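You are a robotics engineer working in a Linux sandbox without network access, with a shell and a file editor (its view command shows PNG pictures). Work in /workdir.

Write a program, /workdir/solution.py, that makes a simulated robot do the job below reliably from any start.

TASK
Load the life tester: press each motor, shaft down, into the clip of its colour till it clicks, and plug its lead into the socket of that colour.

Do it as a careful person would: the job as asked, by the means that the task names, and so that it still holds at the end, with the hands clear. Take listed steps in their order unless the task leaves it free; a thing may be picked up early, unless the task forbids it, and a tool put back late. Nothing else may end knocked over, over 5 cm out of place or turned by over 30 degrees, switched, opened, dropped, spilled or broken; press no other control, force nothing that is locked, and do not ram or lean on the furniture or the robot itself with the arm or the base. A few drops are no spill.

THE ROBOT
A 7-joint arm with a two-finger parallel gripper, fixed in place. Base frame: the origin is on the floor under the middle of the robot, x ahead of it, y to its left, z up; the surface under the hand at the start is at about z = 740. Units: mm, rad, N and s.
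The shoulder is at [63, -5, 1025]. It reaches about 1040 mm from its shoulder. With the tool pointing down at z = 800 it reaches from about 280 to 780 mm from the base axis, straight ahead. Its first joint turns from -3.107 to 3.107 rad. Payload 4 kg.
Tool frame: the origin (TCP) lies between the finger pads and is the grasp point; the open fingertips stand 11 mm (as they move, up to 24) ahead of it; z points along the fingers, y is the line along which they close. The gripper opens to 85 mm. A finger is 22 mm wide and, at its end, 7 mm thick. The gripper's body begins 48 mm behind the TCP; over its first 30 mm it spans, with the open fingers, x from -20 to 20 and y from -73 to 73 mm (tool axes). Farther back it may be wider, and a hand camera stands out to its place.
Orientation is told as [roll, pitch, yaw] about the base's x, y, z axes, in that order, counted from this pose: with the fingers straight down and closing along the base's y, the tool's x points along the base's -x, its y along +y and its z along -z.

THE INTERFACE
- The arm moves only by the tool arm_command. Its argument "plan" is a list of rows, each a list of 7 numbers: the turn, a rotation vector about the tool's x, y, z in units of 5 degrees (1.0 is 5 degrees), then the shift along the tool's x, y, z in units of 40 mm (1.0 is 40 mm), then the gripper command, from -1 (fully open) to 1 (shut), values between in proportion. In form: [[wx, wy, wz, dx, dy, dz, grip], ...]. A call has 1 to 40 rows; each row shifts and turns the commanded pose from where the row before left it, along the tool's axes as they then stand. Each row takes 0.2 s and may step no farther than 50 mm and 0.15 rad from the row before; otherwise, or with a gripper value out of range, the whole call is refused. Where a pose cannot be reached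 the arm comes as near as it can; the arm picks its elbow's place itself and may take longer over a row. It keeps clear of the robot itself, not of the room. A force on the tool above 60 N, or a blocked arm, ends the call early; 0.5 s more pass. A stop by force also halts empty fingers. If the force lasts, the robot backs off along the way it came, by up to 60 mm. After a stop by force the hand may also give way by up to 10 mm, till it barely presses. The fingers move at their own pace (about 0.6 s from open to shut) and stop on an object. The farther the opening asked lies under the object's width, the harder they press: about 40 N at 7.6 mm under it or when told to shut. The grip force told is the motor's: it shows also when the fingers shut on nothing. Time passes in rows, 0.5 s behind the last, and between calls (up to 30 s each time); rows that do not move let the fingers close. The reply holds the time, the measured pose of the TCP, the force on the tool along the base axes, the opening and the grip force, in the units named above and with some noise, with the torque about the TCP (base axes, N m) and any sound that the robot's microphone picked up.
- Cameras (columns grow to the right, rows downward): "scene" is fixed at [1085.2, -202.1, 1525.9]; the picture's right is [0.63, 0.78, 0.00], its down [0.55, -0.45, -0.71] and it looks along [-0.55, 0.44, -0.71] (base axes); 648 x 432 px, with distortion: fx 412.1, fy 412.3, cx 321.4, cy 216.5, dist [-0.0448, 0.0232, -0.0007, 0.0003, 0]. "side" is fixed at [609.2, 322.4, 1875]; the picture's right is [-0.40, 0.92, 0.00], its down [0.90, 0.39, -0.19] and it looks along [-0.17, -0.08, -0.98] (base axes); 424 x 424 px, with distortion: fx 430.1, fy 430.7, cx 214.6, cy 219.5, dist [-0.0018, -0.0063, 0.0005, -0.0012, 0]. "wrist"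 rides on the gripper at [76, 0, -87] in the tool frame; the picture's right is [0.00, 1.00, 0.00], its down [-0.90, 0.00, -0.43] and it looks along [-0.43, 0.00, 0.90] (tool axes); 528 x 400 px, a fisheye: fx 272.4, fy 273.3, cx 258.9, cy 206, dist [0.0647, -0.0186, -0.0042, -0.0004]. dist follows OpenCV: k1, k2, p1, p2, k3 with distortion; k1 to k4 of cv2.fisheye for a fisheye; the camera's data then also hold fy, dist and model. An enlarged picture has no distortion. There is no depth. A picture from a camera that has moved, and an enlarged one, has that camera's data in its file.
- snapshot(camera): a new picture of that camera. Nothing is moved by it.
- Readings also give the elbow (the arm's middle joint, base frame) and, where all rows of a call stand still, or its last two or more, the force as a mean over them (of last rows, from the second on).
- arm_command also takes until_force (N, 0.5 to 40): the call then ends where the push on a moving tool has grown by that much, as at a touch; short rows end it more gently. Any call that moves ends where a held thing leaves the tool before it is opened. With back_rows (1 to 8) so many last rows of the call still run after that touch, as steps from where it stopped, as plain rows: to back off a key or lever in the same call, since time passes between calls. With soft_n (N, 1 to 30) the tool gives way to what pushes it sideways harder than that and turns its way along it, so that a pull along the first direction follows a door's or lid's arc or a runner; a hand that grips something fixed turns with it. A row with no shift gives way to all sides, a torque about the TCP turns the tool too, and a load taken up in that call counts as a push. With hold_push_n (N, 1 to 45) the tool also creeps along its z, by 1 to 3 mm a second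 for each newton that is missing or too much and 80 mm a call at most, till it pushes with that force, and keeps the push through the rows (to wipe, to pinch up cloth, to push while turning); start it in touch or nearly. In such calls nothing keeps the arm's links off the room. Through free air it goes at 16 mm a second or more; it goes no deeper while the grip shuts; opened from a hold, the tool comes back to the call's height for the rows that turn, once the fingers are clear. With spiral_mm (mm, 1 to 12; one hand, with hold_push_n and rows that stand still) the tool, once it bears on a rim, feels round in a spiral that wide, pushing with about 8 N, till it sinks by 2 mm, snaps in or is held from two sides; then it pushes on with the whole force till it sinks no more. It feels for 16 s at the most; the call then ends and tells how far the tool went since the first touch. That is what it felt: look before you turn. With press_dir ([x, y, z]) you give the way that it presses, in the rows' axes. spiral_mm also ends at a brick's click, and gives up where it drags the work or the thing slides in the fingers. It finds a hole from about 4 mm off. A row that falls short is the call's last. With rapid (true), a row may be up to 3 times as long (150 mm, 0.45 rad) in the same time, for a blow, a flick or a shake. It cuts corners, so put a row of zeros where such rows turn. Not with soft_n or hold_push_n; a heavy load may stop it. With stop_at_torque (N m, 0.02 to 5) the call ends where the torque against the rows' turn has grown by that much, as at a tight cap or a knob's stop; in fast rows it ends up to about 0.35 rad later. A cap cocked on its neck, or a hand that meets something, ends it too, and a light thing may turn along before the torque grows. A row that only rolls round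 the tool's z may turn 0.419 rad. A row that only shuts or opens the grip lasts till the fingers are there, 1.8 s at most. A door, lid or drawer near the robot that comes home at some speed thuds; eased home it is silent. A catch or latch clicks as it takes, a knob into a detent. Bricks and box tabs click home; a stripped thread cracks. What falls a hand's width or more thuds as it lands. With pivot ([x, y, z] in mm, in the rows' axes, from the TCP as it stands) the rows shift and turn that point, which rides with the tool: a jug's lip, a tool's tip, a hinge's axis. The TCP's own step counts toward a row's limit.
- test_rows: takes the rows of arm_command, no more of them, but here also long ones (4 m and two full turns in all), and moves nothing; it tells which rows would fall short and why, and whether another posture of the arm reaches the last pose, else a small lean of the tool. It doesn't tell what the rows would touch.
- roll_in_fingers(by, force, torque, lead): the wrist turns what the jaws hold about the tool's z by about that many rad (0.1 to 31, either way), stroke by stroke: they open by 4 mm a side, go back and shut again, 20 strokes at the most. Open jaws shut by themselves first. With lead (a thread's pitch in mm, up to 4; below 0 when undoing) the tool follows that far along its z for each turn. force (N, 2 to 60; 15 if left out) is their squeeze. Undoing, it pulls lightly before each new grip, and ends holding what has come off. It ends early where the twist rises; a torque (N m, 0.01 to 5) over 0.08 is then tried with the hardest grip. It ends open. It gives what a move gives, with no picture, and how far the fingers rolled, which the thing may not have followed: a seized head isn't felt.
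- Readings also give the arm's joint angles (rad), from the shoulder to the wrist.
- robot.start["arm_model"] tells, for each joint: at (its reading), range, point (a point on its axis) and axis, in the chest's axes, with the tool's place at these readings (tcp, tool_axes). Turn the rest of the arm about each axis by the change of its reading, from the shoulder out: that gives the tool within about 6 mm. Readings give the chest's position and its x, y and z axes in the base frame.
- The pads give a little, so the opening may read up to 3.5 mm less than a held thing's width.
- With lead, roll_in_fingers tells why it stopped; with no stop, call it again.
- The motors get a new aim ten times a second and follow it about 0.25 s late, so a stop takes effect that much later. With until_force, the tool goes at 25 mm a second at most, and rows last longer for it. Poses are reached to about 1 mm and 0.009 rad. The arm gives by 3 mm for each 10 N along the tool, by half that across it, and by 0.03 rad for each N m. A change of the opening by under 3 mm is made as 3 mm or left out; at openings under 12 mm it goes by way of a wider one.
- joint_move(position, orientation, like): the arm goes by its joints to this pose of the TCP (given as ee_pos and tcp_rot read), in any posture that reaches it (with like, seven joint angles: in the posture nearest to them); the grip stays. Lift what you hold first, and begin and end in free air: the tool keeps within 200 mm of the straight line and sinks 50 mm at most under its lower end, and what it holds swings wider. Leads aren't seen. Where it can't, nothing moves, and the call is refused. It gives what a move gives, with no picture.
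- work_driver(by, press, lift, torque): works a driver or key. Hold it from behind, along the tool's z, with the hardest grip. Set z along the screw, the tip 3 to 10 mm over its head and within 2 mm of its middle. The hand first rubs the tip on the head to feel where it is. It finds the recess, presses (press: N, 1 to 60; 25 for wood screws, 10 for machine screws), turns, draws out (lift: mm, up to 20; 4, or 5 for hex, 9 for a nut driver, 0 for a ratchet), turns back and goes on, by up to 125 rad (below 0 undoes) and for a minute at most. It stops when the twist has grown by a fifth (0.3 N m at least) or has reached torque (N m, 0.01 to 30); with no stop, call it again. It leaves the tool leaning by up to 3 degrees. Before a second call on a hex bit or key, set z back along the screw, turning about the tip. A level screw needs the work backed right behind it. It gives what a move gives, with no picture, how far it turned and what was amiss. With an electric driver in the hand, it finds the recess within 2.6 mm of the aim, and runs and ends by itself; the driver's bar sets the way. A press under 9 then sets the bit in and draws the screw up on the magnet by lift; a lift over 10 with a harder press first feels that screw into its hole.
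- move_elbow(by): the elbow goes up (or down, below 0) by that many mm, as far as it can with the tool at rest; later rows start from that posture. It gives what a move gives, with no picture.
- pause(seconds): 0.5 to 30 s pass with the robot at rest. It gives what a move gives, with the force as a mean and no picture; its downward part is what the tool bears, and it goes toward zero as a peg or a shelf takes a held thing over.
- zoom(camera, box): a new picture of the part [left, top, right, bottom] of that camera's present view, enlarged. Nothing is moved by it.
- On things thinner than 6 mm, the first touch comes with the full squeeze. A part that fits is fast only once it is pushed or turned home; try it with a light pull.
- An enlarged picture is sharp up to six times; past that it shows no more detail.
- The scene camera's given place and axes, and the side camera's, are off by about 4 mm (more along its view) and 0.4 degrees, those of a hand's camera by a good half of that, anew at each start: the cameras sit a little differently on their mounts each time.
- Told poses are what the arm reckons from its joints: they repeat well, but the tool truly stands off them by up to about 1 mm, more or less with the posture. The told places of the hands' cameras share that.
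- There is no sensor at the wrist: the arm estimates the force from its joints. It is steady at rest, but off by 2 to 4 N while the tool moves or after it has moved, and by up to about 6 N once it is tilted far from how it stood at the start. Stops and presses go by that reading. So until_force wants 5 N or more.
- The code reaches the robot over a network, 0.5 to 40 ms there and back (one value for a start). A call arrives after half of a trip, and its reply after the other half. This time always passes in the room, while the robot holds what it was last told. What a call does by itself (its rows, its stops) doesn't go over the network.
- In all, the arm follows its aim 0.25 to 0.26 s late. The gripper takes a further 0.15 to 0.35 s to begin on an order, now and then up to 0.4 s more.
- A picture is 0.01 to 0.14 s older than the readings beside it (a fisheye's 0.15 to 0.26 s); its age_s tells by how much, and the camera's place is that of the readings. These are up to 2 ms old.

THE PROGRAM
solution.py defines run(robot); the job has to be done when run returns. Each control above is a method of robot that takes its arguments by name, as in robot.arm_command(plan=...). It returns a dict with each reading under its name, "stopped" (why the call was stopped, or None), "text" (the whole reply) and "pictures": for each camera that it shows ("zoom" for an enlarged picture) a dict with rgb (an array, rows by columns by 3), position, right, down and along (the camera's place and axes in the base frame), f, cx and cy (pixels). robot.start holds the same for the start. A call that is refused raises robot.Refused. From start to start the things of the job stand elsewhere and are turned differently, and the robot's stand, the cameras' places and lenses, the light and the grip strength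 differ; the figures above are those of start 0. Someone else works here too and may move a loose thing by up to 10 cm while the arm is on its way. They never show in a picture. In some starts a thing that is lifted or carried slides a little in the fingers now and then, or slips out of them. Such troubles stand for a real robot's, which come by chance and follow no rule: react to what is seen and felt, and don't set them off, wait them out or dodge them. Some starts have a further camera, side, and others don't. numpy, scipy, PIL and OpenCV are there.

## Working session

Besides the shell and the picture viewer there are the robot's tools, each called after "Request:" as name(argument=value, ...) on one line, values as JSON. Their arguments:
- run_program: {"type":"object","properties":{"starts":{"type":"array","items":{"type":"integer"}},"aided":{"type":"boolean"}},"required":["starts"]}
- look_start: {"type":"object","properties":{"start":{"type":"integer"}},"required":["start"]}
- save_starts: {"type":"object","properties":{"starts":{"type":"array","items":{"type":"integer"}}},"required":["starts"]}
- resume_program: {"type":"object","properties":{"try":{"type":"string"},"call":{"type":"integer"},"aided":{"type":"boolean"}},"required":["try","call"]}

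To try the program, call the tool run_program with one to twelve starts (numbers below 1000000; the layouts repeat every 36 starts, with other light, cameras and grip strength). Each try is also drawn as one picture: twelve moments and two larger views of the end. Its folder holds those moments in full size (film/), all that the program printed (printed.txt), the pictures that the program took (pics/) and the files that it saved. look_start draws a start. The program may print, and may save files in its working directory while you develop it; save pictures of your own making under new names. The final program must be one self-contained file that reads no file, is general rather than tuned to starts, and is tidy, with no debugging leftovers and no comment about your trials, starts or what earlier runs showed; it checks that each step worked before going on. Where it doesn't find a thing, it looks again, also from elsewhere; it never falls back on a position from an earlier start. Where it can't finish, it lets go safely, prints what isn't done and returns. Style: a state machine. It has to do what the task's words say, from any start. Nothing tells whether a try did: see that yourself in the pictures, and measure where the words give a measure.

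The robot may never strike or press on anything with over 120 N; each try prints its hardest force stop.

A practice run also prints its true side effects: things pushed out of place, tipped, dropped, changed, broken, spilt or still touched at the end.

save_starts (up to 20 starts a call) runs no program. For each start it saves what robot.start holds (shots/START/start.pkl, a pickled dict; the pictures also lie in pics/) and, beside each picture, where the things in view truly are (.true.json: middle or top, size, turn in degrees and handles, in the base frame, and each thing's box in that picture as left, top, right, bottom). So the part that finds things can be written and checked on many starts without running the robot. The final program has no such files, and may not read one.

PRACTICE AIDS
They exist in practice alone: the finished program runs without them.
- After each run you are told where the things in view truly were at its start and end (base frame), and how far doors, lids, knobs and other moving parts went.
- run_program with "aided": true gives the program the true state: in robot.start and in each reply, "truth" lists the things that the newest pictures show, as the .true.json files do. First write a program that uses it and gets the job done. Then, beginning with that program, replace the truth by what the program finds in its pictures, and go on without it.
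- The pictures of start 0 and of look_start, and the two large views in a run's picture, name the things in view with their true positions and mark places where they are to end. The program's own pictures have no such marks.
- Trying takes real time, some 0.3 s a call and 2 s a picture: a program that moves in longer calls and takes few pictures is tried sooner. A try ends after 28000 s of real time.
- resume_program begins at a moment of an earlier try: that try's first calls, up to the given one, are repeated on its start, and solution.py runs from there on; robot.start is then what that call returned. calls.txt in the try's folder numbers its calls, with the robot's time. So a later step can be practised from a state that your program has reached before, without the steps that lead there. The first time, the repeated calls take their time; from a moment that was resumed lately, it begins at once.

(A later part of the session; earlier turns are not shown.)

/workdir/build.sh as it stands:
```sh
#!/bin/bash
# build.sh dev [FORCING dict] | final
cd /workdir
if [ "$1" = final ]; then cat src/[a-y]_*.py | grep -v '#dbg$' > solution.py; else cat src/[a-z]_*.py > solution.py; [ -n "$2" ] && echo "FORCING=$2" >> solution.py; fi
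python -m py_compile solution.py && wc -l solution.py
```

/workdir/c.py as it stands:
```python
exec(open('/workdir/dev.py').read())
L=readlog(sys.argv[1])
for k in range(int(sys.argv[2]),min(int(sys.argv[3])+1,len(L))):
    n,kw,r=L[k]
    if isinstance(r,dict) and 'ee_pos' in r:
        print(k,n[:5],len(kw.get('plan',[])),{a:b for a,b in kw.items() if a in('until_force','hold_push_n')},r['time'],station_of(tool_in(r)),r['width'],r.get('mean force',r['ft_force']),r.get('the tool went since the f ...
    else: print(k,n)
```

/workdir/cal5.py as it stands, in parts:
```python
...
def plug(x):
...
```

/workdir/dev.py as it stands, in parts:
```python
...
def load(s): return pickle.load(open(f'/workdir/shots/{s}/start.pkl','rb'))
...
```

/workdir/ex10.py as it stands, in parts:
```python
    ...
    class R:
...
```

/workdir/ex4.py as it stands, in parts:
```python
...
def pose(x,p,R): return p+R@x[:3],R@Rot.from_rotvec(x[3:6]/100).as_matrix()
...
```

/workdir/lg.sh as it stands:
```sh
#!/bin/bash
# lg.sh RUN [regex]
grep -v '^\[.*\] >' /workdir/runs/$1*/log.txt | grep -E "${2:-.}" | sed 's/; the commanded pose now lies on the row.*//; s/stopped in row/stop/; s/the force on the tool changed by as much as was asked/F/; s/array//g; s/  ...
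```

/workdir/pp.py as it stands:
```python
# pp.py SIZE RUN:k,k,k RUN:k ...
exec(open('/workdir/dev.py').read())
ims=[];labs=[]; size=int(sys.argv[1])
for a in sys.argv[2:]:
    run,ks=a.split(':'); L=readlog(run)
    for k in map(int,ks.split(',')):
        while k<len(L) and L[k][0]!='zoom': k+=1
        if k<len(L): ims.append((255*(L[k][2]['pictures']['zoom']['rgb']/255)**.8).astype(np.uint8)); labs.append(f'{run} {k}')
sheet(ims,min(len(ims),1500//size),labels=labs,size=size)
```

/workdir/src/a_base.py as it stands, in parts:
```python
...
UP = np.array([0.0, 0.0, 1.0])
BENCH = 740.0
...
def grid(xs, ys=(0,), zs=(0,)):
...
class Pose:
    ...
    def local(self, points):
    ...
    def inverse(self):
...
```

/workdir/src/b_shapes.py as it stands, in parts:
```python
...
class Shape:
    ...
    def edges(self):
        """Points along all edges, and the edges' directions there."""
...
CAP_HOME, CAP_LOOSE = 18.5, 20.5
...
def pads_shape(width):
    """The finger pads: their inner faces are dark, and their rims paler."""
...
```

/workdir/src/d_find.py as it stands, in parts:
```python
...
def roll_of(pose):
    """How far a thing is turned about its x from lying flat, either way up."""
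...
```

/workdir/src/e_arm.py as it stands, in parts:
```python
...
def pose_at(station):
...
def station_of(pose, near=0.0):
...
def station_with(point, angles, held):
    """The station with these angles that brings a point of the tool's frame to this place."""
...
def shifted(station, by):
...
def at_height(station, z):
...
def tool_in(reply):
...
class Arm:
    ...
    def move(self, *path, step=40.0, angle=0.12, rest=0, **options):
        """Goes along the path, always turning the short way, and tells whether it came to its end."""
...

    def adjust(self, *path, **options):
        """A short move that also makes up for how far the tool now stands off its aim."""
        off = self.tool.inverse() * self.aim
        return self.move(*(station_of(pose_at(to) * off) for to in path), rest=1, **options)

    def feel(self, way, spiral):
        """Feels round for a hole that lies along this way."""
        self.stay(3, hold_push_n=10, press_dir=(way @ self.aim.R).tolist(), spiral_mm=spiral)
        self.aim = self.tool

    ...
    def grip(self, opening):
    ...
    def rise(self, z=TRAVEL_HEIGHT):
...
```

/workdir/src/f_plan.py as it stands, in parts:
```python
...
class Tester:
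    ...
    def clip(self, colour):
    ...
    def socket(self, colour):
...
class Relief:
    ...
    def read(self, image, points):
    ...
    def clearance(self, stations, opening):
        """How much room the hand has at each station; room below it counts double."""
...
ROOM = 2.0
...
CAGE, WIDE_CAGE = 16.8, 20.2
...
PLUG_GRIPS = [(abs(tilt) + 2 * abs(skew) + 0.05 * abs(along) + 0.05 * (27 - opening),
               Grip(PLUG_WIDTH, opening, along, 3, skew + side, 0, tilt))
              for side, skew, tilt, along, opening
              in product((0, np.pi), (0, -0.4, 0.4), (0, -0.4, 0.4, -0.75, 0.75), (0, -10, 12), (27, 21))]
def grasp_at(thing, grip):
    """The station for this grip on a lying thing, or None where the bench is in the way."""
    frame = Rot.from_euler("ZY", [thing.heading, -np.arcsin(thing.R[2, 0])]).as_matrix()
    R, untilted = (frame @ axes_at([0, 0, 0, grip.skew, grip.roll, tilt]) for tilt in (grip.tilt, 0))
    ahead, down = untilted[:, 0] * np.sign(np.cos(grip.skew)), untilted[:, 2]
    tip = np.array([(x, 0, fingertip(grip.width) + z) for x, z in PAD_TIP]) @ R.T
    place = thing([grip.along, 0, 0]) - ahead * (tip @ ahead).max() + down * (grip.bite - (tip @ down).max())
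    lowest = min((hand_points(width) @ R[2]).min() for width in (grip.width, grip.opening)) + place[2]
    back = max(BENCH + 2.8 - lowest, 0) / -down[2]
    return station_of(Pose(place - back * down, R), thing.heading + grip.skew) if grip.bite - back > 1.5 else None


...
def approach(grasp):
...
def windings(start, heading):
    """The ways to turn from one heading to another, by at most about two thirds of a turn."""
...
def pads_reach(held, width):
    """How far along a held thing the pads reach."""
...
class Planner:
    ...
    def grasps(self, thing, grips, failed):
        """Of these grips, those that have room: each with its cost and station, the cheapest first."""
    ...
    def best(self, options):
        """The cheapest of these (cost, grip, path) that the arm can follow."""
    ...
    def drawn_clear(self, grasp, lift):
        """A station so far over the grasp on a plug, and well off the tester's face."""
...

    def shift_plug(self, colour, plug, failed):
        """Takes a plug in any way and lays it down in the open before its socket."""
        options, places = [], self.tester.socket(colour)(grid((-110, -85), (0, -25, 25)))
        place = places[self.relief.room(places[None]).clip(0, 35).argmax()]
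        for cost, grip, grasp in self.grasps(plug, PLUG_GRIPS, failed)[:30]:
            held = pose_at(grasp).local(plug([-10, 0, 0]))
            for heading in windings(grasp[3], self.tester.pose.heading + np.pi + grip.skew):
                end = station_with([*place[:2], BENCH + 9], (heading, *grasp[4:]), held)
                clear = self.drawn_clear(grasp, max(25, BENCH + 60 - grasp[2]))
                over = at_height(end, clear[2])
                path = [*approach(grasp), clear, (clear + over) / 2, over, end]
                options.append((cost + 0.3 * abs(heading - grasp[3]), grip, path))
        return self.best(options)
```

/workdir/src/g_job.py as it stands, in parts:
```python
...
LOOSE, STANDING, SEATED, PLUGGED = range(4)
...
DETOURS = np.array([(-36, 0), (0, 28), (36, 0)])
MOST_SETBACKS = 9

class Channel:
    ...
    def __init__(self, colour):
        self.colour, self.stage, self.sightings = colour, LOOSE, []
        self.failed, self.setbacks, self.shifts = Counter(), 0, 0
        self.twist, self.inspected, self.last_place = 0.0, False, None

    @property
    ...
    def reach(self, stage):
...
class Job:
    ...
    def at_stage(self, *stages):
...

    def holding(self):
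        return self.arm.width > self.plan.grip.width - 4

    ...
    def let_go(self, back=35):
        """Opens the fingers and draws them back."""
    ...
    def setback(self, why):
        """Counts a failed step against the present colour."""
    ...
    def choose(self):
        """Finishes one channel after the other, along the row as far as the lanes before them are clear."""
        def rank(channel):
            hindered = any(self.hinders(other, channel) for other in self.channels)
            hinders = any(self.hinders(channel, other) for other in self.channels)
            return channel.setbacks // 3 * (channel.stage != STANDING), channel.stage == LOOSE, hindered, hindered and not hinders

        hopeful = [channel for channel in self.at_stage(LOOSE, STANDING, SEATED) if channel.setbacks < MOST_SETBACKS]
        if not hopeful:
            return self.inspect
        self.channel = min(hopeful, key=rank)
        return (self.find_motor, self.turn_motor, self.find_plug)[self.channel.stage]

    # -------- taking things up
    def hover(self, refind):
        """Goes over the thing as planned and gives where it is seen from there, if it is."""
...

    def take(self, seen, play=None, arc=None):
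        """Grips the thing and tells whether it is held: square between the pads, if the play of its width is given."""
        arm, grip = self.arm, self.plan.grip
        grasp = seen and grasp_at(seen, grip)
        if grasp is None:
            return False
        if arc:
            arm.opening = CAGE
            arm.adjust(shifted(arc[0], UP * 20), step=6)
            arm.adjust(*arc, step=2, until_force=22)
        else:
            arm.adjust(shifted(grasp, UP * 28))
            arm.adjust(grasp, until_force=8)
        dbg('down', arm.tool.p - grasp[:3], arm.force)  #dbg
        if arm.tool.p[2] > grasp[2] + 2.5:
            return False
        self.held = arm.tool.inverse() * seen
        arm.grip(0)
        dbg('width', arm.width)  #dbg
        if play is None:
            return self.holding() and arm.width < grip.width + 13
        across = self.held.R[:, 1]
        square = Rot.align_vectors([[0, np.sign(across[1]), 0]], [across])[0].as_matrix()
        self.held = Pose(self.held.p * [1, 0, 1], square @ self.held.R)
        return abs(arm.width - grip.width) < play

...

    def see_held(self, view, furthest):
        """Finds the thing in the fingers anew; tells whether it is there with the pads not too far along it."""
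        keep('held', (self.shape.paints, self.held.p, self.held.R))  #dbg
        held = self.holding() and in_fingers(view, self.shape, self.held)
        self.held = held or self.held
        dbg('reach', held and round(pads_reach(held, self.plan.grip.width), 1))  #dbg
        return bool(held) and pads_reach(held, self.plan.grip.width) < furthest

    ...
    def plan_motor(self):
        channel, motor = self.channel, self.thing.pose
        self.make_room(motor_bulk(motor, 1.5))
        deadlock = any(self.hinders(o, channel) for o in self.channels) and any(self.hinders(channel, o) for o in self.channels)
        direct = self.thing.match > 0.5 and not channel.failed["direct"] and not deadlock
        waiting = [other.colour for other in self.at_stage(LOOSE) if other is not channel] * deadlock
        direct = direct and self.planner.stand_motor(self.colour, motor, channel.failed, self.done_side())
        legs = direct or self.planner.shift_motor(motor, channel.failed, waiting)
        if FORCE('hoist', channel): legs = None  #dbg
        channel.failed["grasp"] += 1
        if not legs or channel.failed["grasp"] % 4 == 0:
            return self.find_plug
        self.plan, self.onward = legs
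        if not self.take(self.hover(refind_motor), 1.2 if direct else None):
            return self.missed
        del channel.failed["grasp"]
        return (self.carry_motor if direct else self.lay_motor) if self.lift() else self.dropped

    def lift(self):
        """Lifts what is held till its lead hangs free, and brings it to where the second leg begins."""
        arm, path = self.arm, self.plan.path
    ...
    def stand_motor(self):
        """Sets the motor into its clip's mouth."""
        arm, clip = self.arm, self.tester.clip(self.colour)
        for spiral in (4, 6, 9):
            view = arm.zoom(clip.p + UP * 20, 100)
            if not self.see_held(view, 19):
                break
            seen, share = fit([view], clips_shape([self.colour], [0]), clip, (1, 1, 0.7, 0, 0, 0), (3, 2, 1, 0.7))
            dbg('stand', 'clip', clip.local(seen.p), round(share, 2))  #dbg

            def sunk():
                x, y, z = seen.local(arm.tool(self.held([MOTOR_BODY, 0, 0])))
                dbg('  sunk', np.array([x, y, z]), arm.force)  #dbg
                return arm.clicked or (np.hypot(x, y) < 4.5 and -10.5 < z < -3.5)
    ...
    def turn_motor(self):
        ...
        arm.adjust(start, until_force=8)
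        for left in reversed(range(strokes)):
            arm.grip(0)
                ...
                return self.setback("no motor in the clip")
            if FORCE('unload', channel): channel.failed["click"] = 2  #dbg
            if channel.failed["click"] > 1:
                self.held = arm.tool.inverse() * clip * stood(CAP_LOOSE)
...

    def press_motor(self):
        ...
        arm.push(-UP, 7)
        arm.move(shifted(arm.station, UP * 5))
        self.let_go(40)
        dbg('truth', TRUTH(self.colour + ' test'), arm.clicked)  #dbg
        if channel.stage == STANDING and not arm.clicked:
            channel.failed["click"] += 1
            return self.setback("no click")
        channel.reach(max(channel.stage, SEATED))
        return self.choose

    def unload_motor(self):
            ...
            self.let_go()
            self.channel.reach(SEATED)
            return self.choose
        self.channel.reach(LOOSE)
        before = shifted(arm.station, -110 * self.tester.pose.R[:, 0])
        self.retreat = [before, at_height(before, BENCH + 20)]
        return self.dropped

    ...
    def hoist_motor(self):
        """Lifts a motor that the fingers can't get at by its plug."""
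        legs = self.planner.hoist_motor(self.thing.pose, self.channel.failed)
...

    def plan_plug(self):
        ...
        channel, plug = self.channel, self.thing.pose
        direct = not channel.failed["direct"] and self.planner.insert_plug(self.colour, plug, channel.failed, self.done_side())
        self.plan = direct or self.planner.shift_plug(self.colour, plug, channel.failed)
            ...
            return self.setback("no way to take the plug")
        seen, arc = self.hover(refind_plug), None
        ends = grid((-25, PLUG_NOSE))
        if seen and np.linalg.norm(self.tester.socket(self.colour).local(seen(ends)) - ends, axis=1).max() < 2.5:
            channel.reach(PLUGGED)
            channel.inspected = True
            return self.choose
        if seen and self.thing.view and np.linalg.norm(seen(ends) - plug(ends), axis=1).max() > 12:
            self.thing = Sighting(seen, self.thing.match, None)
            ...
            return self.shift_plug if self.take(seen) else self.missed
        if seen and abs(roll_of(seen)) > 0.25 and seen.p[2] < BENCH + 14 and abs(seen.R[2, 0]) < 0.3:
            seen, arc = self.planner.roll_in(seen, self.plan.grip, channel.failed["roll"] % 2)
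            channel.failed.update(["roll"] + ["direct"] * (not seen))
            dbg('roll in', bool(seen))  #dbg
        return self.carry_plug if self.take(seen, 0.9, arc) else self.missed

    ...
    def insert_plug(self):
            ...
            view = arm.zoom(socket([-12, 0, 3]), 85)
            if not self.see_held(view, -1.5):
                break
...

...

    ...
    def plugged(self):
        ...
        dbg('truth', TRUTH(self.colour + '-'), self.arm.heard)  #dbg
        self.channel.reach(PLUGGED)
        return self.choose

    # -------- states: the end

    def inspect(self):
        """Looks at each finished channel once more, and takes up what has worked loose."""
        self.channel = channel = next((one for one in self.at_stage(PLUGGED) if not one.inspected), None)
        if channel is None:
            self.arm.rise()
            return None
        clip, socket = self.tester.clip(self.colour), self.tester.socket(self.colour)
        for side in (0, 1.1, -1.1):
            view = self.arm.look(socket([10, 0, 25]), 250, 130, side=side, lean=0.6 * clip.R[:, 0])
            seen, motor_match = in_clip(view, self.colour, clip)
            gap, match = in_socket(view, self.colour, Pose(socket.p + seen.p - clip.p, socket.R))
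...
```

```bash
cd /workdir && python - <<'E'
s=open('src/e_arm.py').read()
a=s.index("    def adjust("); b=s.index("    def feel(")
s=s[:a]+'''    def aims(self, *path):
        """These stations, made up for how far the tool now stands off its aim."""
        off = self.tool.inverse() * self.aim
        return [station_of(pose_at(to) * off) for to in path]

    def adjust(self, *path, **options):
        """A short and exact move."""
        return self.move(*self.aims(*path), rest=1, **options)

'''+s[b:]
open('src/e_arm.py','w').write(s)
s=open('src/g_job.py').read()
s=s.replace("def take(self, seen, play=None, arc=None):","def take(self, seen, play=None, stroke=None):")
s=s.replace('''        if arc:
            arm.opening = CAGE
            arm.adjust(shifted(arc[0], UP * 20), step=6)
            arm.adjust(*arc, step=2, until_force=22)
''','''        if stroke:
            arm.opening = WIDE_CAGE
            arm.adjust(stroke[0], step=6)
            *tipping, righted = arm.aims(*stroke[1:])
            arm.move(*tipping, step=1.5, rest=1, until_force=22)
            arm.grip(CAGE)
            arm.move(righted, step=1.5, angle=0.06, rest=1, until_force=22)
''')
s=s.replace("seen, arc = self.hover(refind_plug), None","seen, stroke = self.hover(refind_plug), None")
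s=s.replace("abs(roll_of(seen)) > 0.25 and","abs(roll_of(seen)) > 0.4 and")
s=s.replace("seen, arc = self.planner.roll_in","seen, stroke = self.planner.roll_in").replace("self.take(seen, 0.9, arc)","self.take(seen, 0.9, stroke)")
s=s.replace('''channel.failed.update(["roll"] + ["direct"] * (not seen))''','''channel.failed.update(roll=1, direct=0 if seen else 2)''')
s=s.replace('''direct = not channel.failed["direct"] and self.planner.insert_plug''','''direct = channel.failed["direct"] < 2 and self.planner.insert_plug''')
open('src/g_job.py','w').write(s)
E
./lg.sh 028_start10 . 140 | awk -F'[][]' '$2>=560' | grep -v -E 'down|push|eased|sunk|can |stand|in clip|lead side' | head -120
```

```text
[561] plug yellow (([-161.9, -6. , -62.9]), 0.26, -1.55) 0.82
[561] plan yellow 6 0.9 [27. -5. 3.2 3.1 0. 0. ] turn 2.9 lean 0.0
[564] hover [-0.3 1.1 -1.4] 748.8 pitch 0.0 roll 1.57 0.95
[564] roll in True
[567] width 15.6
[571] in_fingers [3.8 1.5] [13.6 6.4] [13.5 0.3 -5.2] -0.17
[571] reach -19.4
[571] insert socket [1.2 -0.5 -0.1] 0.71 lead False
[574] ! stop 9: F
[574] entered [2.7 0.8 0. ] [-0.4 0.4 1. ]
[574] entered [2.7 0.8 0. ] [-0.4 0.4 1. ]
[587] ! stop 2: the arm was blocked (hand on something outside) (=)
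[589] in_fingers [6.5 3.3] [18.8 9.4] [-25.6 0.8 -23.7] -0.91
[589] reach -18.5
[589] insert socket [0.8 -0.6 -0.1] 0.74 lead False
[593] SETBACK yellow dropped 26.8
[597] plug yellow (([-144.3, -22. , -50.8]), 1.57, -0.05) 0.75
[597] plan yellow 5 0.9 [27. 0. 3. 3.1 0. 0.4] turn -1.6 lean 3.14
[600] hover [1.6 0.8 0.6] 761.3 pitch -0.79 roll -0.07 0.84
[603] width 15.2
[606] ! stop 4: F
[607] ! stop 2: F
[613] plug yellow (([-107.6, -21.2, -51.1]), 2.01, -0.03) 0.9
[613] plan yellow 5 1.3 [27. 0. 3. 3.1 0. 0.4] turn -2.0 lean -3.14
[616] hover [1.9 0.7 -0.1] 760.7 pitch -0.77 roll 0.0 0.9
[619] width 14.7
[622] ! stop 4: F
[623] ! stop 1: F
[625] SETBACK yellow moved again 26.8
[629] plug yellow (([-110.4, -21.5, -52.8]), 1.77, -0.01) 0.86
[629] plan yellow 5 0.9 [27. 0. 3. 0. 0. -0.4] turn -1.8 lean 0.0
[632] hover [1.6 -0.7 3.4] 761.2 pitch -0.77 roll 0.0 0.97
[635] width 14.7
[638] ! stop 4: F
[639] ! stop 1: F
[641] SETBACK yellow moved again 26.8
[645] plug green (([-112.1, -2.7, -64.3]), 2.01, 0.02) 0.97
[645] plan green 6 1.9 [27. -5. 3.2 3.1 0. -0.2] turn 1.1 lean 0.0
[648] hover [1.6 0.4 0.5] 746.7 pitch -0.01 roll -0.0 0.94
[651] width 14.7
[655] in_fingers [18.6 9.3] [18.7 9.3] [-0.7 -0.1 0.7] -0.0
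[655] reach -5.3
[655] insert socket [1.5 -0.7 0.1] 0.79 lead True
[660] ! stop 8: F
[660] entered [0.9 -0.4 0. ] [-1.6 0.6 -1. ]
[661] entered [2.4 0.2 -0. ] [-6.7 -4.6 -0.6]
[664] ! stop 2: the arm was blocked (=)
[666] in_fingers [19.3 9.6] [19.3 9.6] [-0.8 0.2 0. ] -0.01
[666] reach -4.9
[666] insert socket [0.6 -0.2 -0. ] 0.82 lead True
[671] ! stop 8: F
[671] entered [2.3 -0.8 0. ] [-0.3 -1.1 -1.5]
[672] entered [2.9 0. 0.2] [-6.2 -4.8 -0.7]
[676] ! stop 2: the arm was blocked (=)
[678] in_fingers [18.5 8.9] [18.4 8.8] [-0.2 0. -0.7] -0.02
[678] reach -4.8
[678] insert socket [1.8 -0.2 -0.1] 0.84 lead True
[680] ! heard: pop
[683] ! stop 7: F
[683] entered [1.6 -0.5 0. ] [-1.6 -1.3 -0.4]
[684] entered [1.9 -0.1 0.1] [-6.6 -6.6 -0.8]
[689] ! stop 2: the arm was blocked (=)
[694] ! stop 11: F
[695] ! stop 15: F
[703] ! heard: snap
[709] truth [([581.0, 342.0, 766.0], 135.0)] Counter({'pop': 2, 'click': 1})
[713] plug yellow (([-148. , -11.8, -45.7]), 1.15, 0.0) 0.85
[713] plan yellow 5 1.1 [27. 0. 3. 3.1 0. 0.8] turn -1.1 lean 3.14
[716] hover [-3.1 2.7 -3. ] 760.5 pitch -0.78 roll -0.0 0.94
[719] width 14.7
[722] ! stop 4: F
[723] ! stop 1: F
[725] SETBACK yellow moved again 26.8
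[729] plug yellow (([-152.9, 12.5, -43.6]), 0.83, -0.07) 0.67
[729] plan yellow 5 0.6 [27. 0. 3. 3.1 0. 0.4] turn -0.8 lean 3.14
[732] hover [-6.2 -1.2 -2. ] 760.9 pitch -0.76 roll -0.0 0.83
[735] width 14.7
[738] ! stop 4: F
[739] ! stop 2: F
[741] SETBACK yellow moved again 26.8
[745] plug yellow (([-123.3, -18.9, -52.1]), 0.42, 1.55) 0.93
[745] plan yellow 5 0.7 [27. 0. 3. 0. 0. -0.4] turn -0.4 lean 0.0
[748] hover [1.6 2. 0.5] 760.9 pitch -0.66 roll 1.57 0.99
[751] width 12.1
[754] ! stop 3: F
[755] ! stop 1: F
[757] SETBACK yellow moved again 26.8
[761] plug yellow (([-140.8, -17.6, -51.5]), 1.23, -0.03) 0.88
[761] plan yellow 5 0.8 [27. 0. 3. 3.1 0. 0.4] turn -1.2 lean 3.14
[764] hover [1.9 0.5 0.7] 760.9 pitch -0.76 roll -0.02 0.86
[767] width 14.7
[770] ! stop 4: F
[771] ! stop 2: F
[773] SETBACK yellow moved again 26.8
[777] plug yellow (([-129.6, -16.8, -29.3]), 0.64, 1.01) 0.53
[777] plan yellow 5 0.9 [27. 0. 3. 3.1 0. 0.8] turn -0.6 lean 3.14
[780] hover [-20.6 -9.9 -1. ] 759.7 pitch -0.64 roll 1.56 0.87
[780] plan yellow 5 1.0 [27. 0. 3. 0. 0. -0.8] turn -0.2 lean 0.0
[784] hover [0. 0. 0.] 759.7 pitch -0.64 roll 1.56 0.0
[785] SETBACK yellow missed 26.8
[789] plug yellow (([-126.8, -8.6, -52.2]), 0.22, 1.55) 0.94
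[789] plan yellow 5 0.7 [27. 0. 3. 0. 0. -0.4] turn -0.2 lean 0.0
[792] hover [0.6 1.1 -0.2] 759.5 pitch -0.63 roll 1.57 0.99
[795] width 12.1
[800] SETBACK yellow moved again 26.8
[804] seen black 0.76 0.5 0.72
[810] width 24.4 [-1. 1.6 -1.6]
[821] ! stop 2: the arm was blocked (=)
[822] ! stop 1: the held thing left the tool (=)
[824] truth [] False
[828] seen orange 0.44 0.5 0.55
[834] width 0.0 [0.1 2.2 -0.1]
[836] SETBACK orange no motor in the clip 36.1
[843] motor orange [616.1 226.2 752.3] (([627.7, 225.8, 752.5]), 0.62)
[843] plan orange 5 0.4 [38. 25. 6. 0. 0. -0.4] turn 0.0 lean -0.81
[846] hover [1.1 0.7 1.6] 754.1 pitch -0.08 roll 0.0 0.54
[849] width 24.4
[851] ! heard: thud, thud | stop 3: the held thing left the tool (=)
[854] SETBACK orange dropped 38.1
[857] motor orange [602.2 221.3 752.3] (([661.7, 242.3, 752.4]), 0.32)
```

```bash
cd /workdir && python pp.py 300 028_start10:571,589,597,600,613,648,655,659,745,748 && python c.py 028_start10 660 665 | cut -c1-200; python c.py 028_start10 575 588 | cut -c1-150 | awk 'NR%2'
```

```text
660 arm_c 10 {'until_force': 8} 1557.2 [568.5  327.6  789.1   -2.35   0.    -0.19] 14.7 [-1.6, 0.6, -1.0]   stopped in row 8: the force on the tool changed by
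661 arm_c 3 {'hold_push_n': 10} 1574.3 [571.3  329.8  791.4   -2.34  -0.03  -0.1 ] 14.7 [-6.67, -4.62, -0.59] [2.5, 2.2, 2.5]  
662 arm_c 15 {'until_force': 34} 1577.8 [574.   331.8  793.1   -2.33  -0.02  -0.03] 15.2 [-28.5, -17.4, 3.3]   
663 arm_c 2 {} 1578.7 [574.2  332.   793.3   -2.33  -0.01  -0.02] 15.2 [-28.6, -17.0, 3.7]   
664 arm_c 2 {} 1580.1 [574.4  332.2  793.5   -2.33  -0.02  -0.01] 15.2 [-2.3, -2.7, 1.0]   stopped in row 2: the arm was blocked; the command
665 arm_c 4 {} 1581.4 [560.8  320.2  788.1   -2.36   0.    -0.2 ] 15.2 [-0.1, 0.49, -2.52]   
575 arm_c 15 {'until_force': 34} 1361.6 [527.6  375.6  780.2   -2.36   0.    -0.15] 14.7 [-13.3, -10.8, -7.0]   
577 arm_c 2 {} 1363.4 [531.1  379.   778.9   -2.35   0.    -0.15] 14.7 [-16.2, -12.9, -7.3]   
579 arm_c 2 {} 1365.2 [532.8  380.7  779.    -2.36   0.    -0.14] 14.7 [-21.8, -18.8, -3.8]   
581 arm_c 2 {} 1367.0 [533.   380.9  779.2   -2.36   0.    -0.12] 14.7 [-26.8, -22.4, -1.4]   
583 arm_c 2 {} 1368.9 [533.3  381.6  779.3   -2.36   0.    -0.1 ] 14.7 [-31.5, -21.9, -0.1]   
585 arm_c 2 {} 1370.7 [533.5  381.9  779.5   -2.36   0.01  -0.08] 14.7 [-34.1, -21.4, 0.4]   
587 arm_c 2 {} 1373.0 [534.4  381.5  779.3   -2.36   0.01  -0.07] 14.7 [-3.1, -2.8, 0.9]   stopped in row 2: the arm was blocked (hand on som
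```

View /workdir/tmp/a.png

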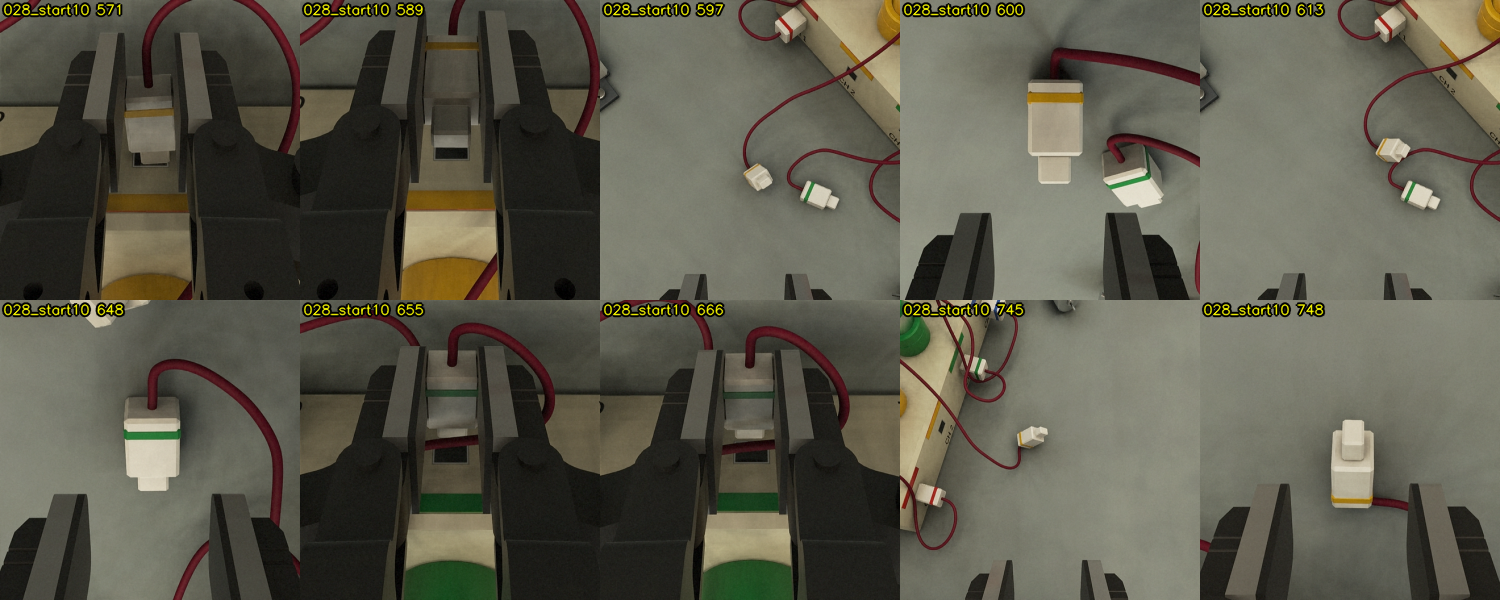

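```bash
cd /workdir && cat > pushes.py <<'E'
exec(open('/workdir/dev.py').read())
for d in sorted(sum((glob.glob(f'runs/{r}*') for r in sys.argv[1:]),[])):
    L=pickle.load(open(d+'/log.pkl','rb')); print(d)
    for k,(n,kw,r) in enumerate(L):
        if kw.get('until_force')==34 and isinstance(r,dict) and r['width']<17 and tool_in(r).p[2]<815:
            j=k-1; felt='hold_push_n' in L[j][1]
            t=lambda i: station_of(tool_in(L[i][2]))[5]
            F=lambda i: np.hypot(*L[i][2].get('mean force',L[i][2]['ft_force'])[:2])
            e=k; best=k
            while True:
                if 'snap' in L[e][2]['text'] or L[e][2]['stopped'] and e>k or e>k+14: break
                e+=1
                if F(e)>F(best): best=e
                if F(e)<F(best)-8 and 'snap' not in L[e][2]['text']: break
            print(f"  {k} tilt {t(j-2 if felt else j-1):.2f}{f' felt {t(j):.2f}' if felt else ''} -> {t(k):.2f} {t(best):.2f} F {F(k):.0f} {F(best):.0f} calls {e-k}", 'SNAP' if 'snap' in L[e][2]['text'] else (L[e][2]['stopped'] or '-')[17:45], np.round(L[k][2]['joint angles'],1)[[1,3,4,5]])
E
python pushes.py 028
```

```text
runs/028_start0
  103 tilt -0.00 -> 0.04 0.04 F 33 33 calls 0 SNAP [ 1.1  1.  -0.6  1.3]
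  187 tilt -0.01 -> 0.04 0.04 F 3 3 calls 0 SNAP [ 1.1  1.1 -0.7  1.2]
  273 tilt -0.01 -> 0.04 0.04 F 2 2 calls 0 SNAP [ 1.   1.2 -0.6  1.1]
  335 tilt -0.01 -> 0.05 0.05 F 32 32 calls 0 SNAP [1.1 1.3 0.8 1.2]
  434 tilt -0.05 -> -0.00 -0.00 F 32 32 calls 0 SNAP [1.  1.4 0.7 1. ]
  609 tilt -0.04 -> 0.01 0.01 F 36 36 calls 0 SNAP [ 1.   1.4 -0.7  1. ]
runs/028_start10
  105 tilt 0.01 -> 0.06 0.06 F 5 5 calls 0 SNAP [ 1.2  0.6 -0.6  1.4]
  189 tilt 0.01 -> 0.06 0.06 F 32 32 calls 0 SNAP [1.5 0.8 1.6 1.8]
  291 tilt 0.01 -> 0.06 0.06 F 28 28 calls 0 SNAP [1.2 0.9 0.8 1.3]
  509 tilt 0.01 -> 0.05 0.05 F 5 5 calls 0 SNAP [1.2 1.1 1.  1.4]
  575 tilt -0.18 -> -0.15 -0.08 F 17 40 calls 12  the arm was blocked (hand o [1.2 1.4 1.3 1.2]
  662 tilt -0.20 felt -0.10 -> -0.03 -0.03 F 33 33 calls 2  the arm was blocked; the co [1.2 1.2 0.9 1.2]
  673 tilt -0.20 felt -0.17 -> -0.11 -0.10 F 34 35 calls 3  the arm was blocked; the co [1.1 1.3 1.  1.1]
  685 tilt -0.21 felt -0.13 -> -0.07 -0.04 F 34 35 calls 4  the arm was blocked; the co [1.1 1.2 0.9 1.1]
  695 tilt -0.20 -> -0.13 -0.08 F 3 33 calls 8 SNAP [1.1 1.4 1.  1. ]
runs/028_start2
  97 tilt -0.01 -> 0.04 0.04 F 2 2 calls 0 SNAP [1.1 1.  0.6 1.2]
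  180 tilt -0.23 -> -0.21 -0.21 F 3 3 calls 0 SNAP [1.  1.5 0.9 0.8]
  288 tilt -0.20 -> -0.15 -0.15 F 0 0 calls 0 SNAP [1.  1.4 0.8 0.9]
  354 tilt 0.01 -> 0.06 0.06 F 31 31 calls 0 SNAP [1.2 1.1 0.8 1.3]
  446 tilt 0.00 -> 0.06 0.06 F 29 29 calls 0 SNAP [ 1.   1.1 -0.3  1.1]
  557 tilt -0.19 -> -0.16 -0.16 F 1 1 calls 0 SNAP [1.1 1.4 1.1 1. ]
runs/028_start3
  83 tilt 0.01 -> 0.06 0.06 F 32 32 calls 0 SNAP [1.1 1.4 0.8 1.2]
  383 tilt -0.01 -> 0.04 0.04 F 4 4 calls 0 SNAP [1.  1.6 1.  1.1]
  445 tilt -0.01 -> 0.03 0.03 F 3 3 calls 0 SNAP [0.9 1.7 0.7 0.9]
  541 tilt -0.00 -> 0.05 0.05 F 4 4 calls 0 SNAP [0.8 1.6 0.5 0.9]
  563 tilt 0.01 -> 0.05 0.05 F 5 5 calls 0 SNAP [ 0.8  1.5 -0.4  0.9]
runs/028_start4
  251 tilt -0.40 -> -0.38 -0.38 F 1 1 calls 0 SNAP [1.1 1.8 1.3 0.7]
  427 tilt 0.00 -> 0.05 0.05 F 31 31 calls 0 SNAP [1.  1.5 0.7 1. ]
  606 tilt 0.01 felt 0.03 -> 0.09 0.09 F 39 39 calls 0 SNAP [1.  1.6 0.9 1.1]
runs/028_start5
  204 tilt -0.00 -> 0.03 0.03 F 4 4 calls 0 SNAP [0.9 1.4 0.6 1. ]
  328 tilt -0.19 -> -0.16 -0.16 F 0 0 calls 0 SNAP [0.9 1.7 0.9 0.7]
  441 tilt 0.00 -> 0.04 0.04 F 3 3 calls 0 SNAP [1.1 1.4 0.9 1.2]
  520 tilt -0.00 -> 0.04 0.04 F 2 2 calls 0 SNAP [1.2 1.4 1.1 1.3]
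  609 tilt -0.19 -> -0.14 -0.14 F 32 32 calls 0 SNAP [1.  1.5 0.8 0.8]
  648 tilt -0.20 -> -0.17 -0.17 F 4 4 calls 0 SNAP [0.8 1.7 0.6 0.6]
```

```bash
cd /workdir && ./lg.sh 028_start3 'blue|width|reach|roll in|hover|!' 120 | awk -F'[][]' '$2>=455 && $2<=505 || $2>=600 && $2<=700' | grep -v 'stop [0-9]*: F' | head -64; ./lg.sh 028_start2 . 130 | grep -B6 SETBACK | grep -v -E 'down|lead side'
```

```text
[457] width 24.4
[472] hover [0.6 0.5 0. ] 752.7 pitch -0.01 roll -0.0 0.73
[475] width 24.8
[483] reach 16.0
[495] width 24.8 [-2.2 0.4 -0.9]
[499] width 24.8 [-0.5 0. -1.7]
[600] SETBACK blue missed 26.7
[604] plug blue (([-158. , -23.5, -63. ]), -0.28, 1.57) 0.83
[604] plan blue 6 3.7 [27. -5. 3.2 3.1 0. -0.2] turn -2.9 lean 0.0
[607] hover [-0.4 0.6 -0.4] 748.2 pitch -0.0 roll 1.57 0.66
[607] roll in True
[610] width 12.0
[611] SETBACK blue missed 26.7
[615] plug blue (([-157.1, -35.9, -62.9]), -0.27, 1.57) 0.82
[615] plan blue 5 0.2 [27 0 3 0 0 0] turn 0.3 lean 0.0
[618] hover [-1.2 0. -0.4] 747.6 pitch -0.0 roll 1.57 0.84
[621] width 12.0
[626] SETBACK blue moved again 26.7
[630] plug blue (([-163.9, -22.6, -63.1]), -0.27, 1.57) 0.87
[630] plan blue 6 2.8 [27. -5. 3.2 3.1 0. -0.4] turn -2.9 lean 0.0
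[633] hover [0.6 0.7 0.4] 748.1 pitch -0.0 roll 1.57 0.74
[633] roll in True
[636] width 12.0
[637] SETBACK blue missed 26.7
[647] width 24.8 [-0.9 -1.6 -0.6]
[665] ! stop 2: the held thing left the tool (=)
[678] width 24.4 [0.2 0. 1.5]
[698] ! stop 2: the held thing left the tool (=)
[27] motor red [160.8 615.4 752.3] (([155.6, 604.6, 752.5]), 0.68)
[27] plan red 5 1.8 [32. 16. 8.8 0. 0. 0.7] turn 0.0 lean -2.82
[28] REFUSED joint_move it found no way there; nothing moved
[30] REFUSED joint_move it found no way there; nothing moved
[31] REFUSED joint_move it found no way there; nothing moved
[32] SETBACK red missed 32.0
--
[235] hover [-0.1 -1.2 0.1] 746.0 pitch 0.0 roll -0.0 0.96
[238] width 15.0
[240] ! out of reach, approached as far as the arm can: row 9 (row 9: joint 7 at its end (1 is at the shoulder); short by 1.0 mm a
[241] ! out of reach, approached as far as the arm can: row 18 (row 18: joint 7 at its end (1 is at the shoulder); short by 2.0 mm
[242] ! out of reach, approached as far as the arm can: row 1 (row 1: joint 7 at its end (1 is at the shoulder); short by 5.0 mm a
[244] SETBACK green dropped 26.9
[245] ! out of reach, approached as far as the arm can: row 3 (row 3: joint 6, 7 at its end (1 is at the shoulder); short by 22.0 
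[248] plug green (([-125.5, 8.2, -64.2]), -3.05, 0.02) 0.94
[248] plan green 6 0.0 [27. -5. 3.2 3.1 0. 0. ] turn -0.1 lean 0.0
[251] hover [0.6 -0.4 -0.1] 746.1 pitch 0.0 roll 0.0 0.95
[254] width 19.0
[255] SETBACK green missed 27.2
--
[455] plan black 5 3.5 [45. 19. 6. -0.5 -0.2 0. ] turn 0.0 lean -1.36
[458] hover [-1.3 0.2 -1.7] 750.4 pitch -0.04 roll -0.0 0.56
[461] width 25.2
[462] ! heard: thud | stop 4: the held thing left the tool (=)
[465] SETBACK black dropped 45.2
--
[469] plan black 5 0.8 [38. 25. 6. 3.1 -0.2 0. ] turn 0.0 lean -1.8
[472] hover [0.9 0.2 -1.5] 750.8 pitch 0.01 roll 0.0 0.51
[475] width 24.5
[476] ! stop 2: the held thing left the tool (=)
[479] SETBACK black dropped 38.1
```

```bash
cd /workdir && ./lg.sh 028_start4 . 140 | awk -F'[][]' '$2>=118' | grep -E 'SETBACK|pop|thud|REFUSED|truth|left the' | sed 's/out of reach.*heard/OOR heard/' | cut -c1-75 | head -60 | paste - - | column -t -s$'\t' | cut -c1-150; python pp.py 300 028_start2:251,455,458,469,472 028_start3:604,607,630,633 028_start4:120
```

```text
bash: column: command not found
```

View /workdir/tmp/a.png

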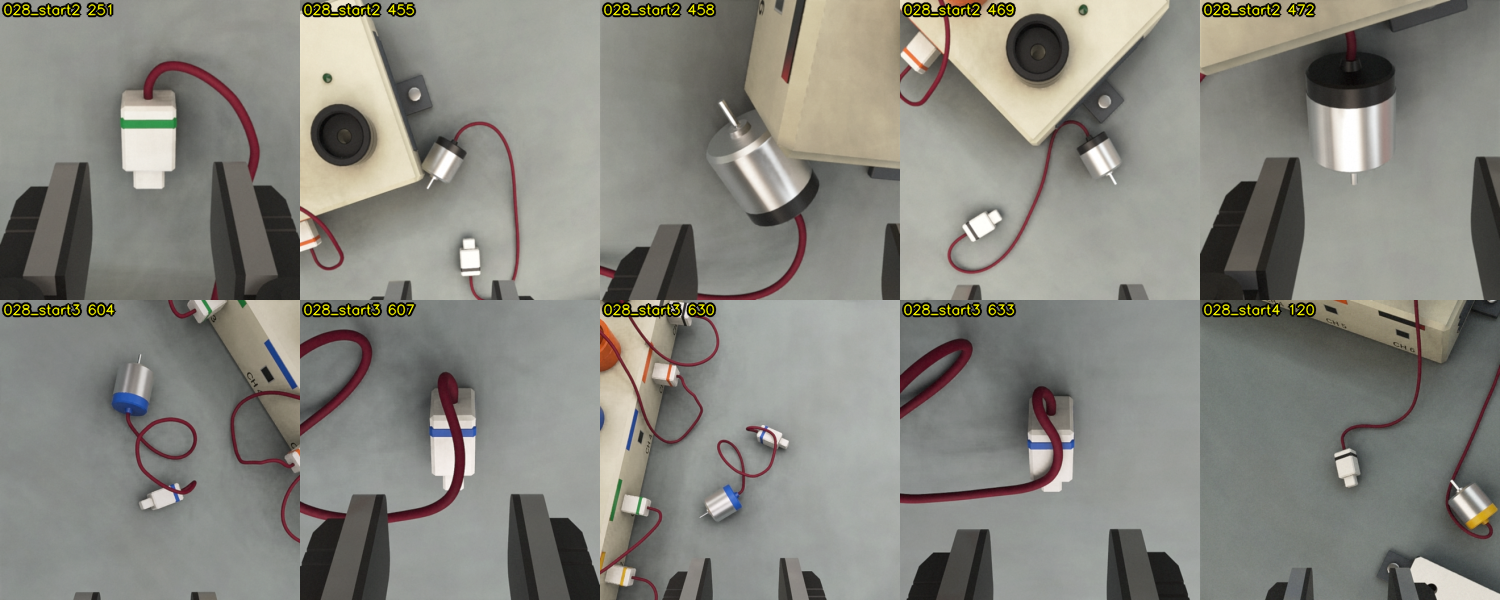

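```bash
cd /workdir && ./lg.sh 028_start4 . 200 | awk -F'[][]' '$2>=118' | grep -E 'SETBACK|pop|thud|REFUSED|truth|left the|out of reach' | sed -E 's/! out of reach[^|]*/OOR/; s/the held thing left the tool/LEFT/; s/joint_move.*//; s/truth.*/T/; s/SETBACK/S/' | tr '\n' ' ' | cut -c1-2600
```

```text
[131] OOR [134] S black dropped 26.8 [149] OOR [152] S black dropped 26.8 [154] REFUSED  [156] REFUSED  [157] REFUSED  [158] REFUSED  [159] REFUSED  [160] REFUSED  [161] REFUSED  [162] REFUSED  [163] REFUSED  [231] T [253] T [296] T [308] ! heard: pop | stop 8: F [309] OOR [310] OOR [312] S blue dropped 26.5 [314] ! heard: thud [331] S blue dropped 26.8 [368] S blue plug not found 26.8 [409] T [432] T [443] ! stop 3: LEFT (=) [447] S yellow dropped 38.0 [489] T [500] OOR| heard: pop [501] OOR [502] OOR [504] S yellow dropped 26.8 [519] S yellow dropped 20.8 [561] T [573] OOR| heard: pop [579] S red dropped 26.8 [612] T [627] OOR [631] S black dropped 26.8 [646] OOR [649] S black dropped 26.8 [664] OOR [667] S black dropped 26.8 [677] S blue missed 26.8 [702] S blue plug not found 26.8 [726] S blue missed 27.2 [742] S yellow dropped 26.8 [757] S yellow dropped 26.8 [768] S yellow missed 27.2 [783] OOR [786] S black dropped 26.8 [801] S black moved again 27.2 [816] OOR [819] S black dropped 26.8 [834] S blue moved again 27.2 [849] S blue moved again 26.8 [864] S blue moved again 26.8 [879] S yellow dropped 26.8 [898] ! heard: thud, thud [924] S yellow plug not found 26.8 [948] S yellow plug not found 26.8 [980] T [1012] T [1024] S red no motor in the clip 36.0 [1061] S red missed 38.8 [1075] S red missed 38.0 [1112] S red not found [1118] S red no way to take it 38.0 [1157] S red not found [1163] S red no way to take it 38.0 [1193] S red not found [1209] S red dropped 26.8 
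```

```bash
cd /workdir && python - <<'E'
s=open('src/g_job.py').read()
def rep(a,b):
    global s
    assert s.count(a)==1,(a,s.count(a))
    s=s.replace(a,b)
rep("MOST_SETBACKS = 9","MOST_SETBACKS = 15")
rep('''        self.twist, self.inspected, self.last_place = 0.0, False, None
''','''        self.twist, self.last_place, self.tethered = 0.0, None, False
        self.pressed = self.inspected = None
''')
rep('''    def holding(self):
''','''    def doubt(self, channel):
        """A count that goes up whenever a motor or plug that was home may have come out."""
        return self.arm.heard["pop"] + channel.setbacks // 3

    def holding(self):
''')
rep('''        self.channel = min(hopeful, key=rank)
        return (self.find_motor, self.turn_motor, self.find_plug)[self.channel.stage]
''','''        self.channel = channel = min(hopeful, key=rank)
        if channel.stage == LOOSE:
            return self.find_plug if channel.tethered and channel.setbacks % 3 < 2 else self.find_motor
        return self.find_plug if channel.stage == SEATED and channel.pressed == self.doubt(channel) else self.turn_motor
''')
rep('''    def see_held(self, view, furthest):
        """Finds the thing in the fingers anew; tells whether it is there with the pads not too far along it."""''',
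'''    def see_held(self, view, least, most):
        """Finds the thing in the fingers anew; tells whether it is there with the pads reaching so far along it."""''')
rep("pads_reach(held, self.plan.grip.width) < furthest","least < pads_reach(held, self.plan.grip.width) < most")
rep("self.see_held(view, 19)","self.see_held(view, 4, 19)")
rep("self.see_held(view, -1.5)","self.see_held(view, -13, -1.5)")
rep('''channel.failed["click"] = 2  #dbg
            if channel.failed["click"] > 1:''','''channel.failed["press"] = 2  #dbg
            if channel.failed["press"] > 1:''')
rep('''        arm.move(shifted(arm.station, UP * 5))
        self.let_go(40)
''','''        height = arm.tool(pads_shape(12.5).edges[0])[:, 2].min() - self.tester.pose.p[2]
        arm.move(shifted(arm.station, UP * 5))
        self.let_go(40)
''')
rep('''arm.clicked)  #dbg
        if channel.stage == STANDING and not arm.clicked:
            channel.failed["click"] += 1
            return self.setback("no click")
        channel.reach(max(channel.stage, SEATED))
        return self.choose
''','''arm.clicked, round(height, 1))  #dbg
        if not arm.clicked and (channel.stage == STANDING or height > CAP_HOME + 3.5):
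            channel.stage = STANDING
            channel.failed["press"] += 1
            return self.setback("no click")
        if channel.stage == STANDING:
            channel.reach(SEATED)
        channel.pressed = self.doubt(channel)
        return self.choose
''')
rep('''            self.channel.reach(SEATED)
            return self.choose
        self.channel.reach(LOOSE)
''','''            self.channel.reach(SEATED)
            self.channel.pressed = self.doubt(self.channel)
            return self.choose
        self.channel.reach(LOOSE)
''')
rep('''        """Lifts a motor that the fingers can't get at by its plug."""''','''        """Lifts a motor by its plug, where the fingers can't get at it or the plug is still in its socket."""''')
rep('''            return self.missed
        return self.lay_motor if self.lift() else self.dropped
''','''            return self.missed
        if self.channel.tethered:
            self.arm.move(shifted(self.arm.station, -35 * self.tester.pose.R[:, 0]), step=2, until_force=40)
            self.channel.tethered = False
        return self.lay_motor if self.lift() else self.dropped
''')
rep('''            channel.reach(PLUGGED)
            channel.inspected = True
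            return self.choose
''','''            channel.reach(PLUGGED)
            channel.inspected = self.doubt(channel)
            return self.choose
''')
rep('''        self.channel.reach(PLUGGED)
        return self.choose
''','''        self.channel.reach(PLUGGED)
        self.channel.tethered = True
        return self.choose
''')
a=s.index("    def inspect(self):"); b=s.index("        clip, socket = self.tester.clip(self.colour), self.tester.socket(self.colour)\n        for side")
s=s[:a]+'''    def inspect(self):
        """Presses each doubtful motor once more, looks at each finished channel, and takes up what has worked loose."""
        for self.channel in self.at_stage(SEATED, PLUGGED):
            if self.channel.pressed != self.doubt(self.channel) and self.channel.setbacks < MOST_SETBACKS + 3:
                return self.turn_motor
        self.channel = channel = next((one for one in self.at_stage(PLUGGED) if one.inspected != self.doubt(one)), None)
        if channel is None:
            self.arm.rise()
            return None
'''+s[b:]
rep('''            channel.reach(SEATED)
            return self.setback("plug out")
        channel.inspected = True
        return self.turn_motor if self.arm.heard["pop"] or motor_match < 0.4 else self.inspect
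''','''            channel.reach(SEATED)
            return self.setback("plug out")
        channel.inspected = self.doubt(channel)
        return self.turn_motor if motor_match < 0.55 else self.inspect
''')
open('src/g_job.py','w').write(s)
s=open('src/f_plan.py').read()
a=s.index("    def shift_plug(")
s=s[:a]+'''    def shift_plug(self, colour, plug, failed):
        """Takes a plug in any way and lays it down level in the open before its socket."""
        options, places = [], self.tester.socket(colour)(grid((-110, -85), (0, -25, 25)))
        place = places[self.relief.room(places[None]).clip(0, 35).argmax()]
        for cost, grip, grasp in self.grasps(plug, PLUG_GRIPS, failed)[:30]:
            held, clear = pose_at(grasp).local(plug([-10, 0, 0])), self.drawn_clear(grasp, max(25, BENCH + 60 - grasp[2]))
            for heading in windings(grasp[3], self.tester.pose.heading + np.pi + grip.skew):
                end = station_with([*place[:2], BENCH + 9], (heading, 0, grip.tilt), held)
                over, room = at_height(end, clear[2]), self.relief.clearance([end], grip.opening)[0]
                price = 0.3 * abs(heading - grasp[3]) + 0.5 * max(ROOM - room, 0)
                options.append((cost + price, grip, [*approach(grasp), clear, (clear + over) / 2, over, end]))
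        return self.best(options)
'''
s=s.replace("BENCH + 2.8 - lowest","BENCH + 2.4 - lowest").replace("if grip.bite - back > 1.5 else None","if grip.bite - back > 0.5 else None")
open('src/f_plan.py','w').write(s)
E
./build.sh dev
```

```text
1870 solution.py
```

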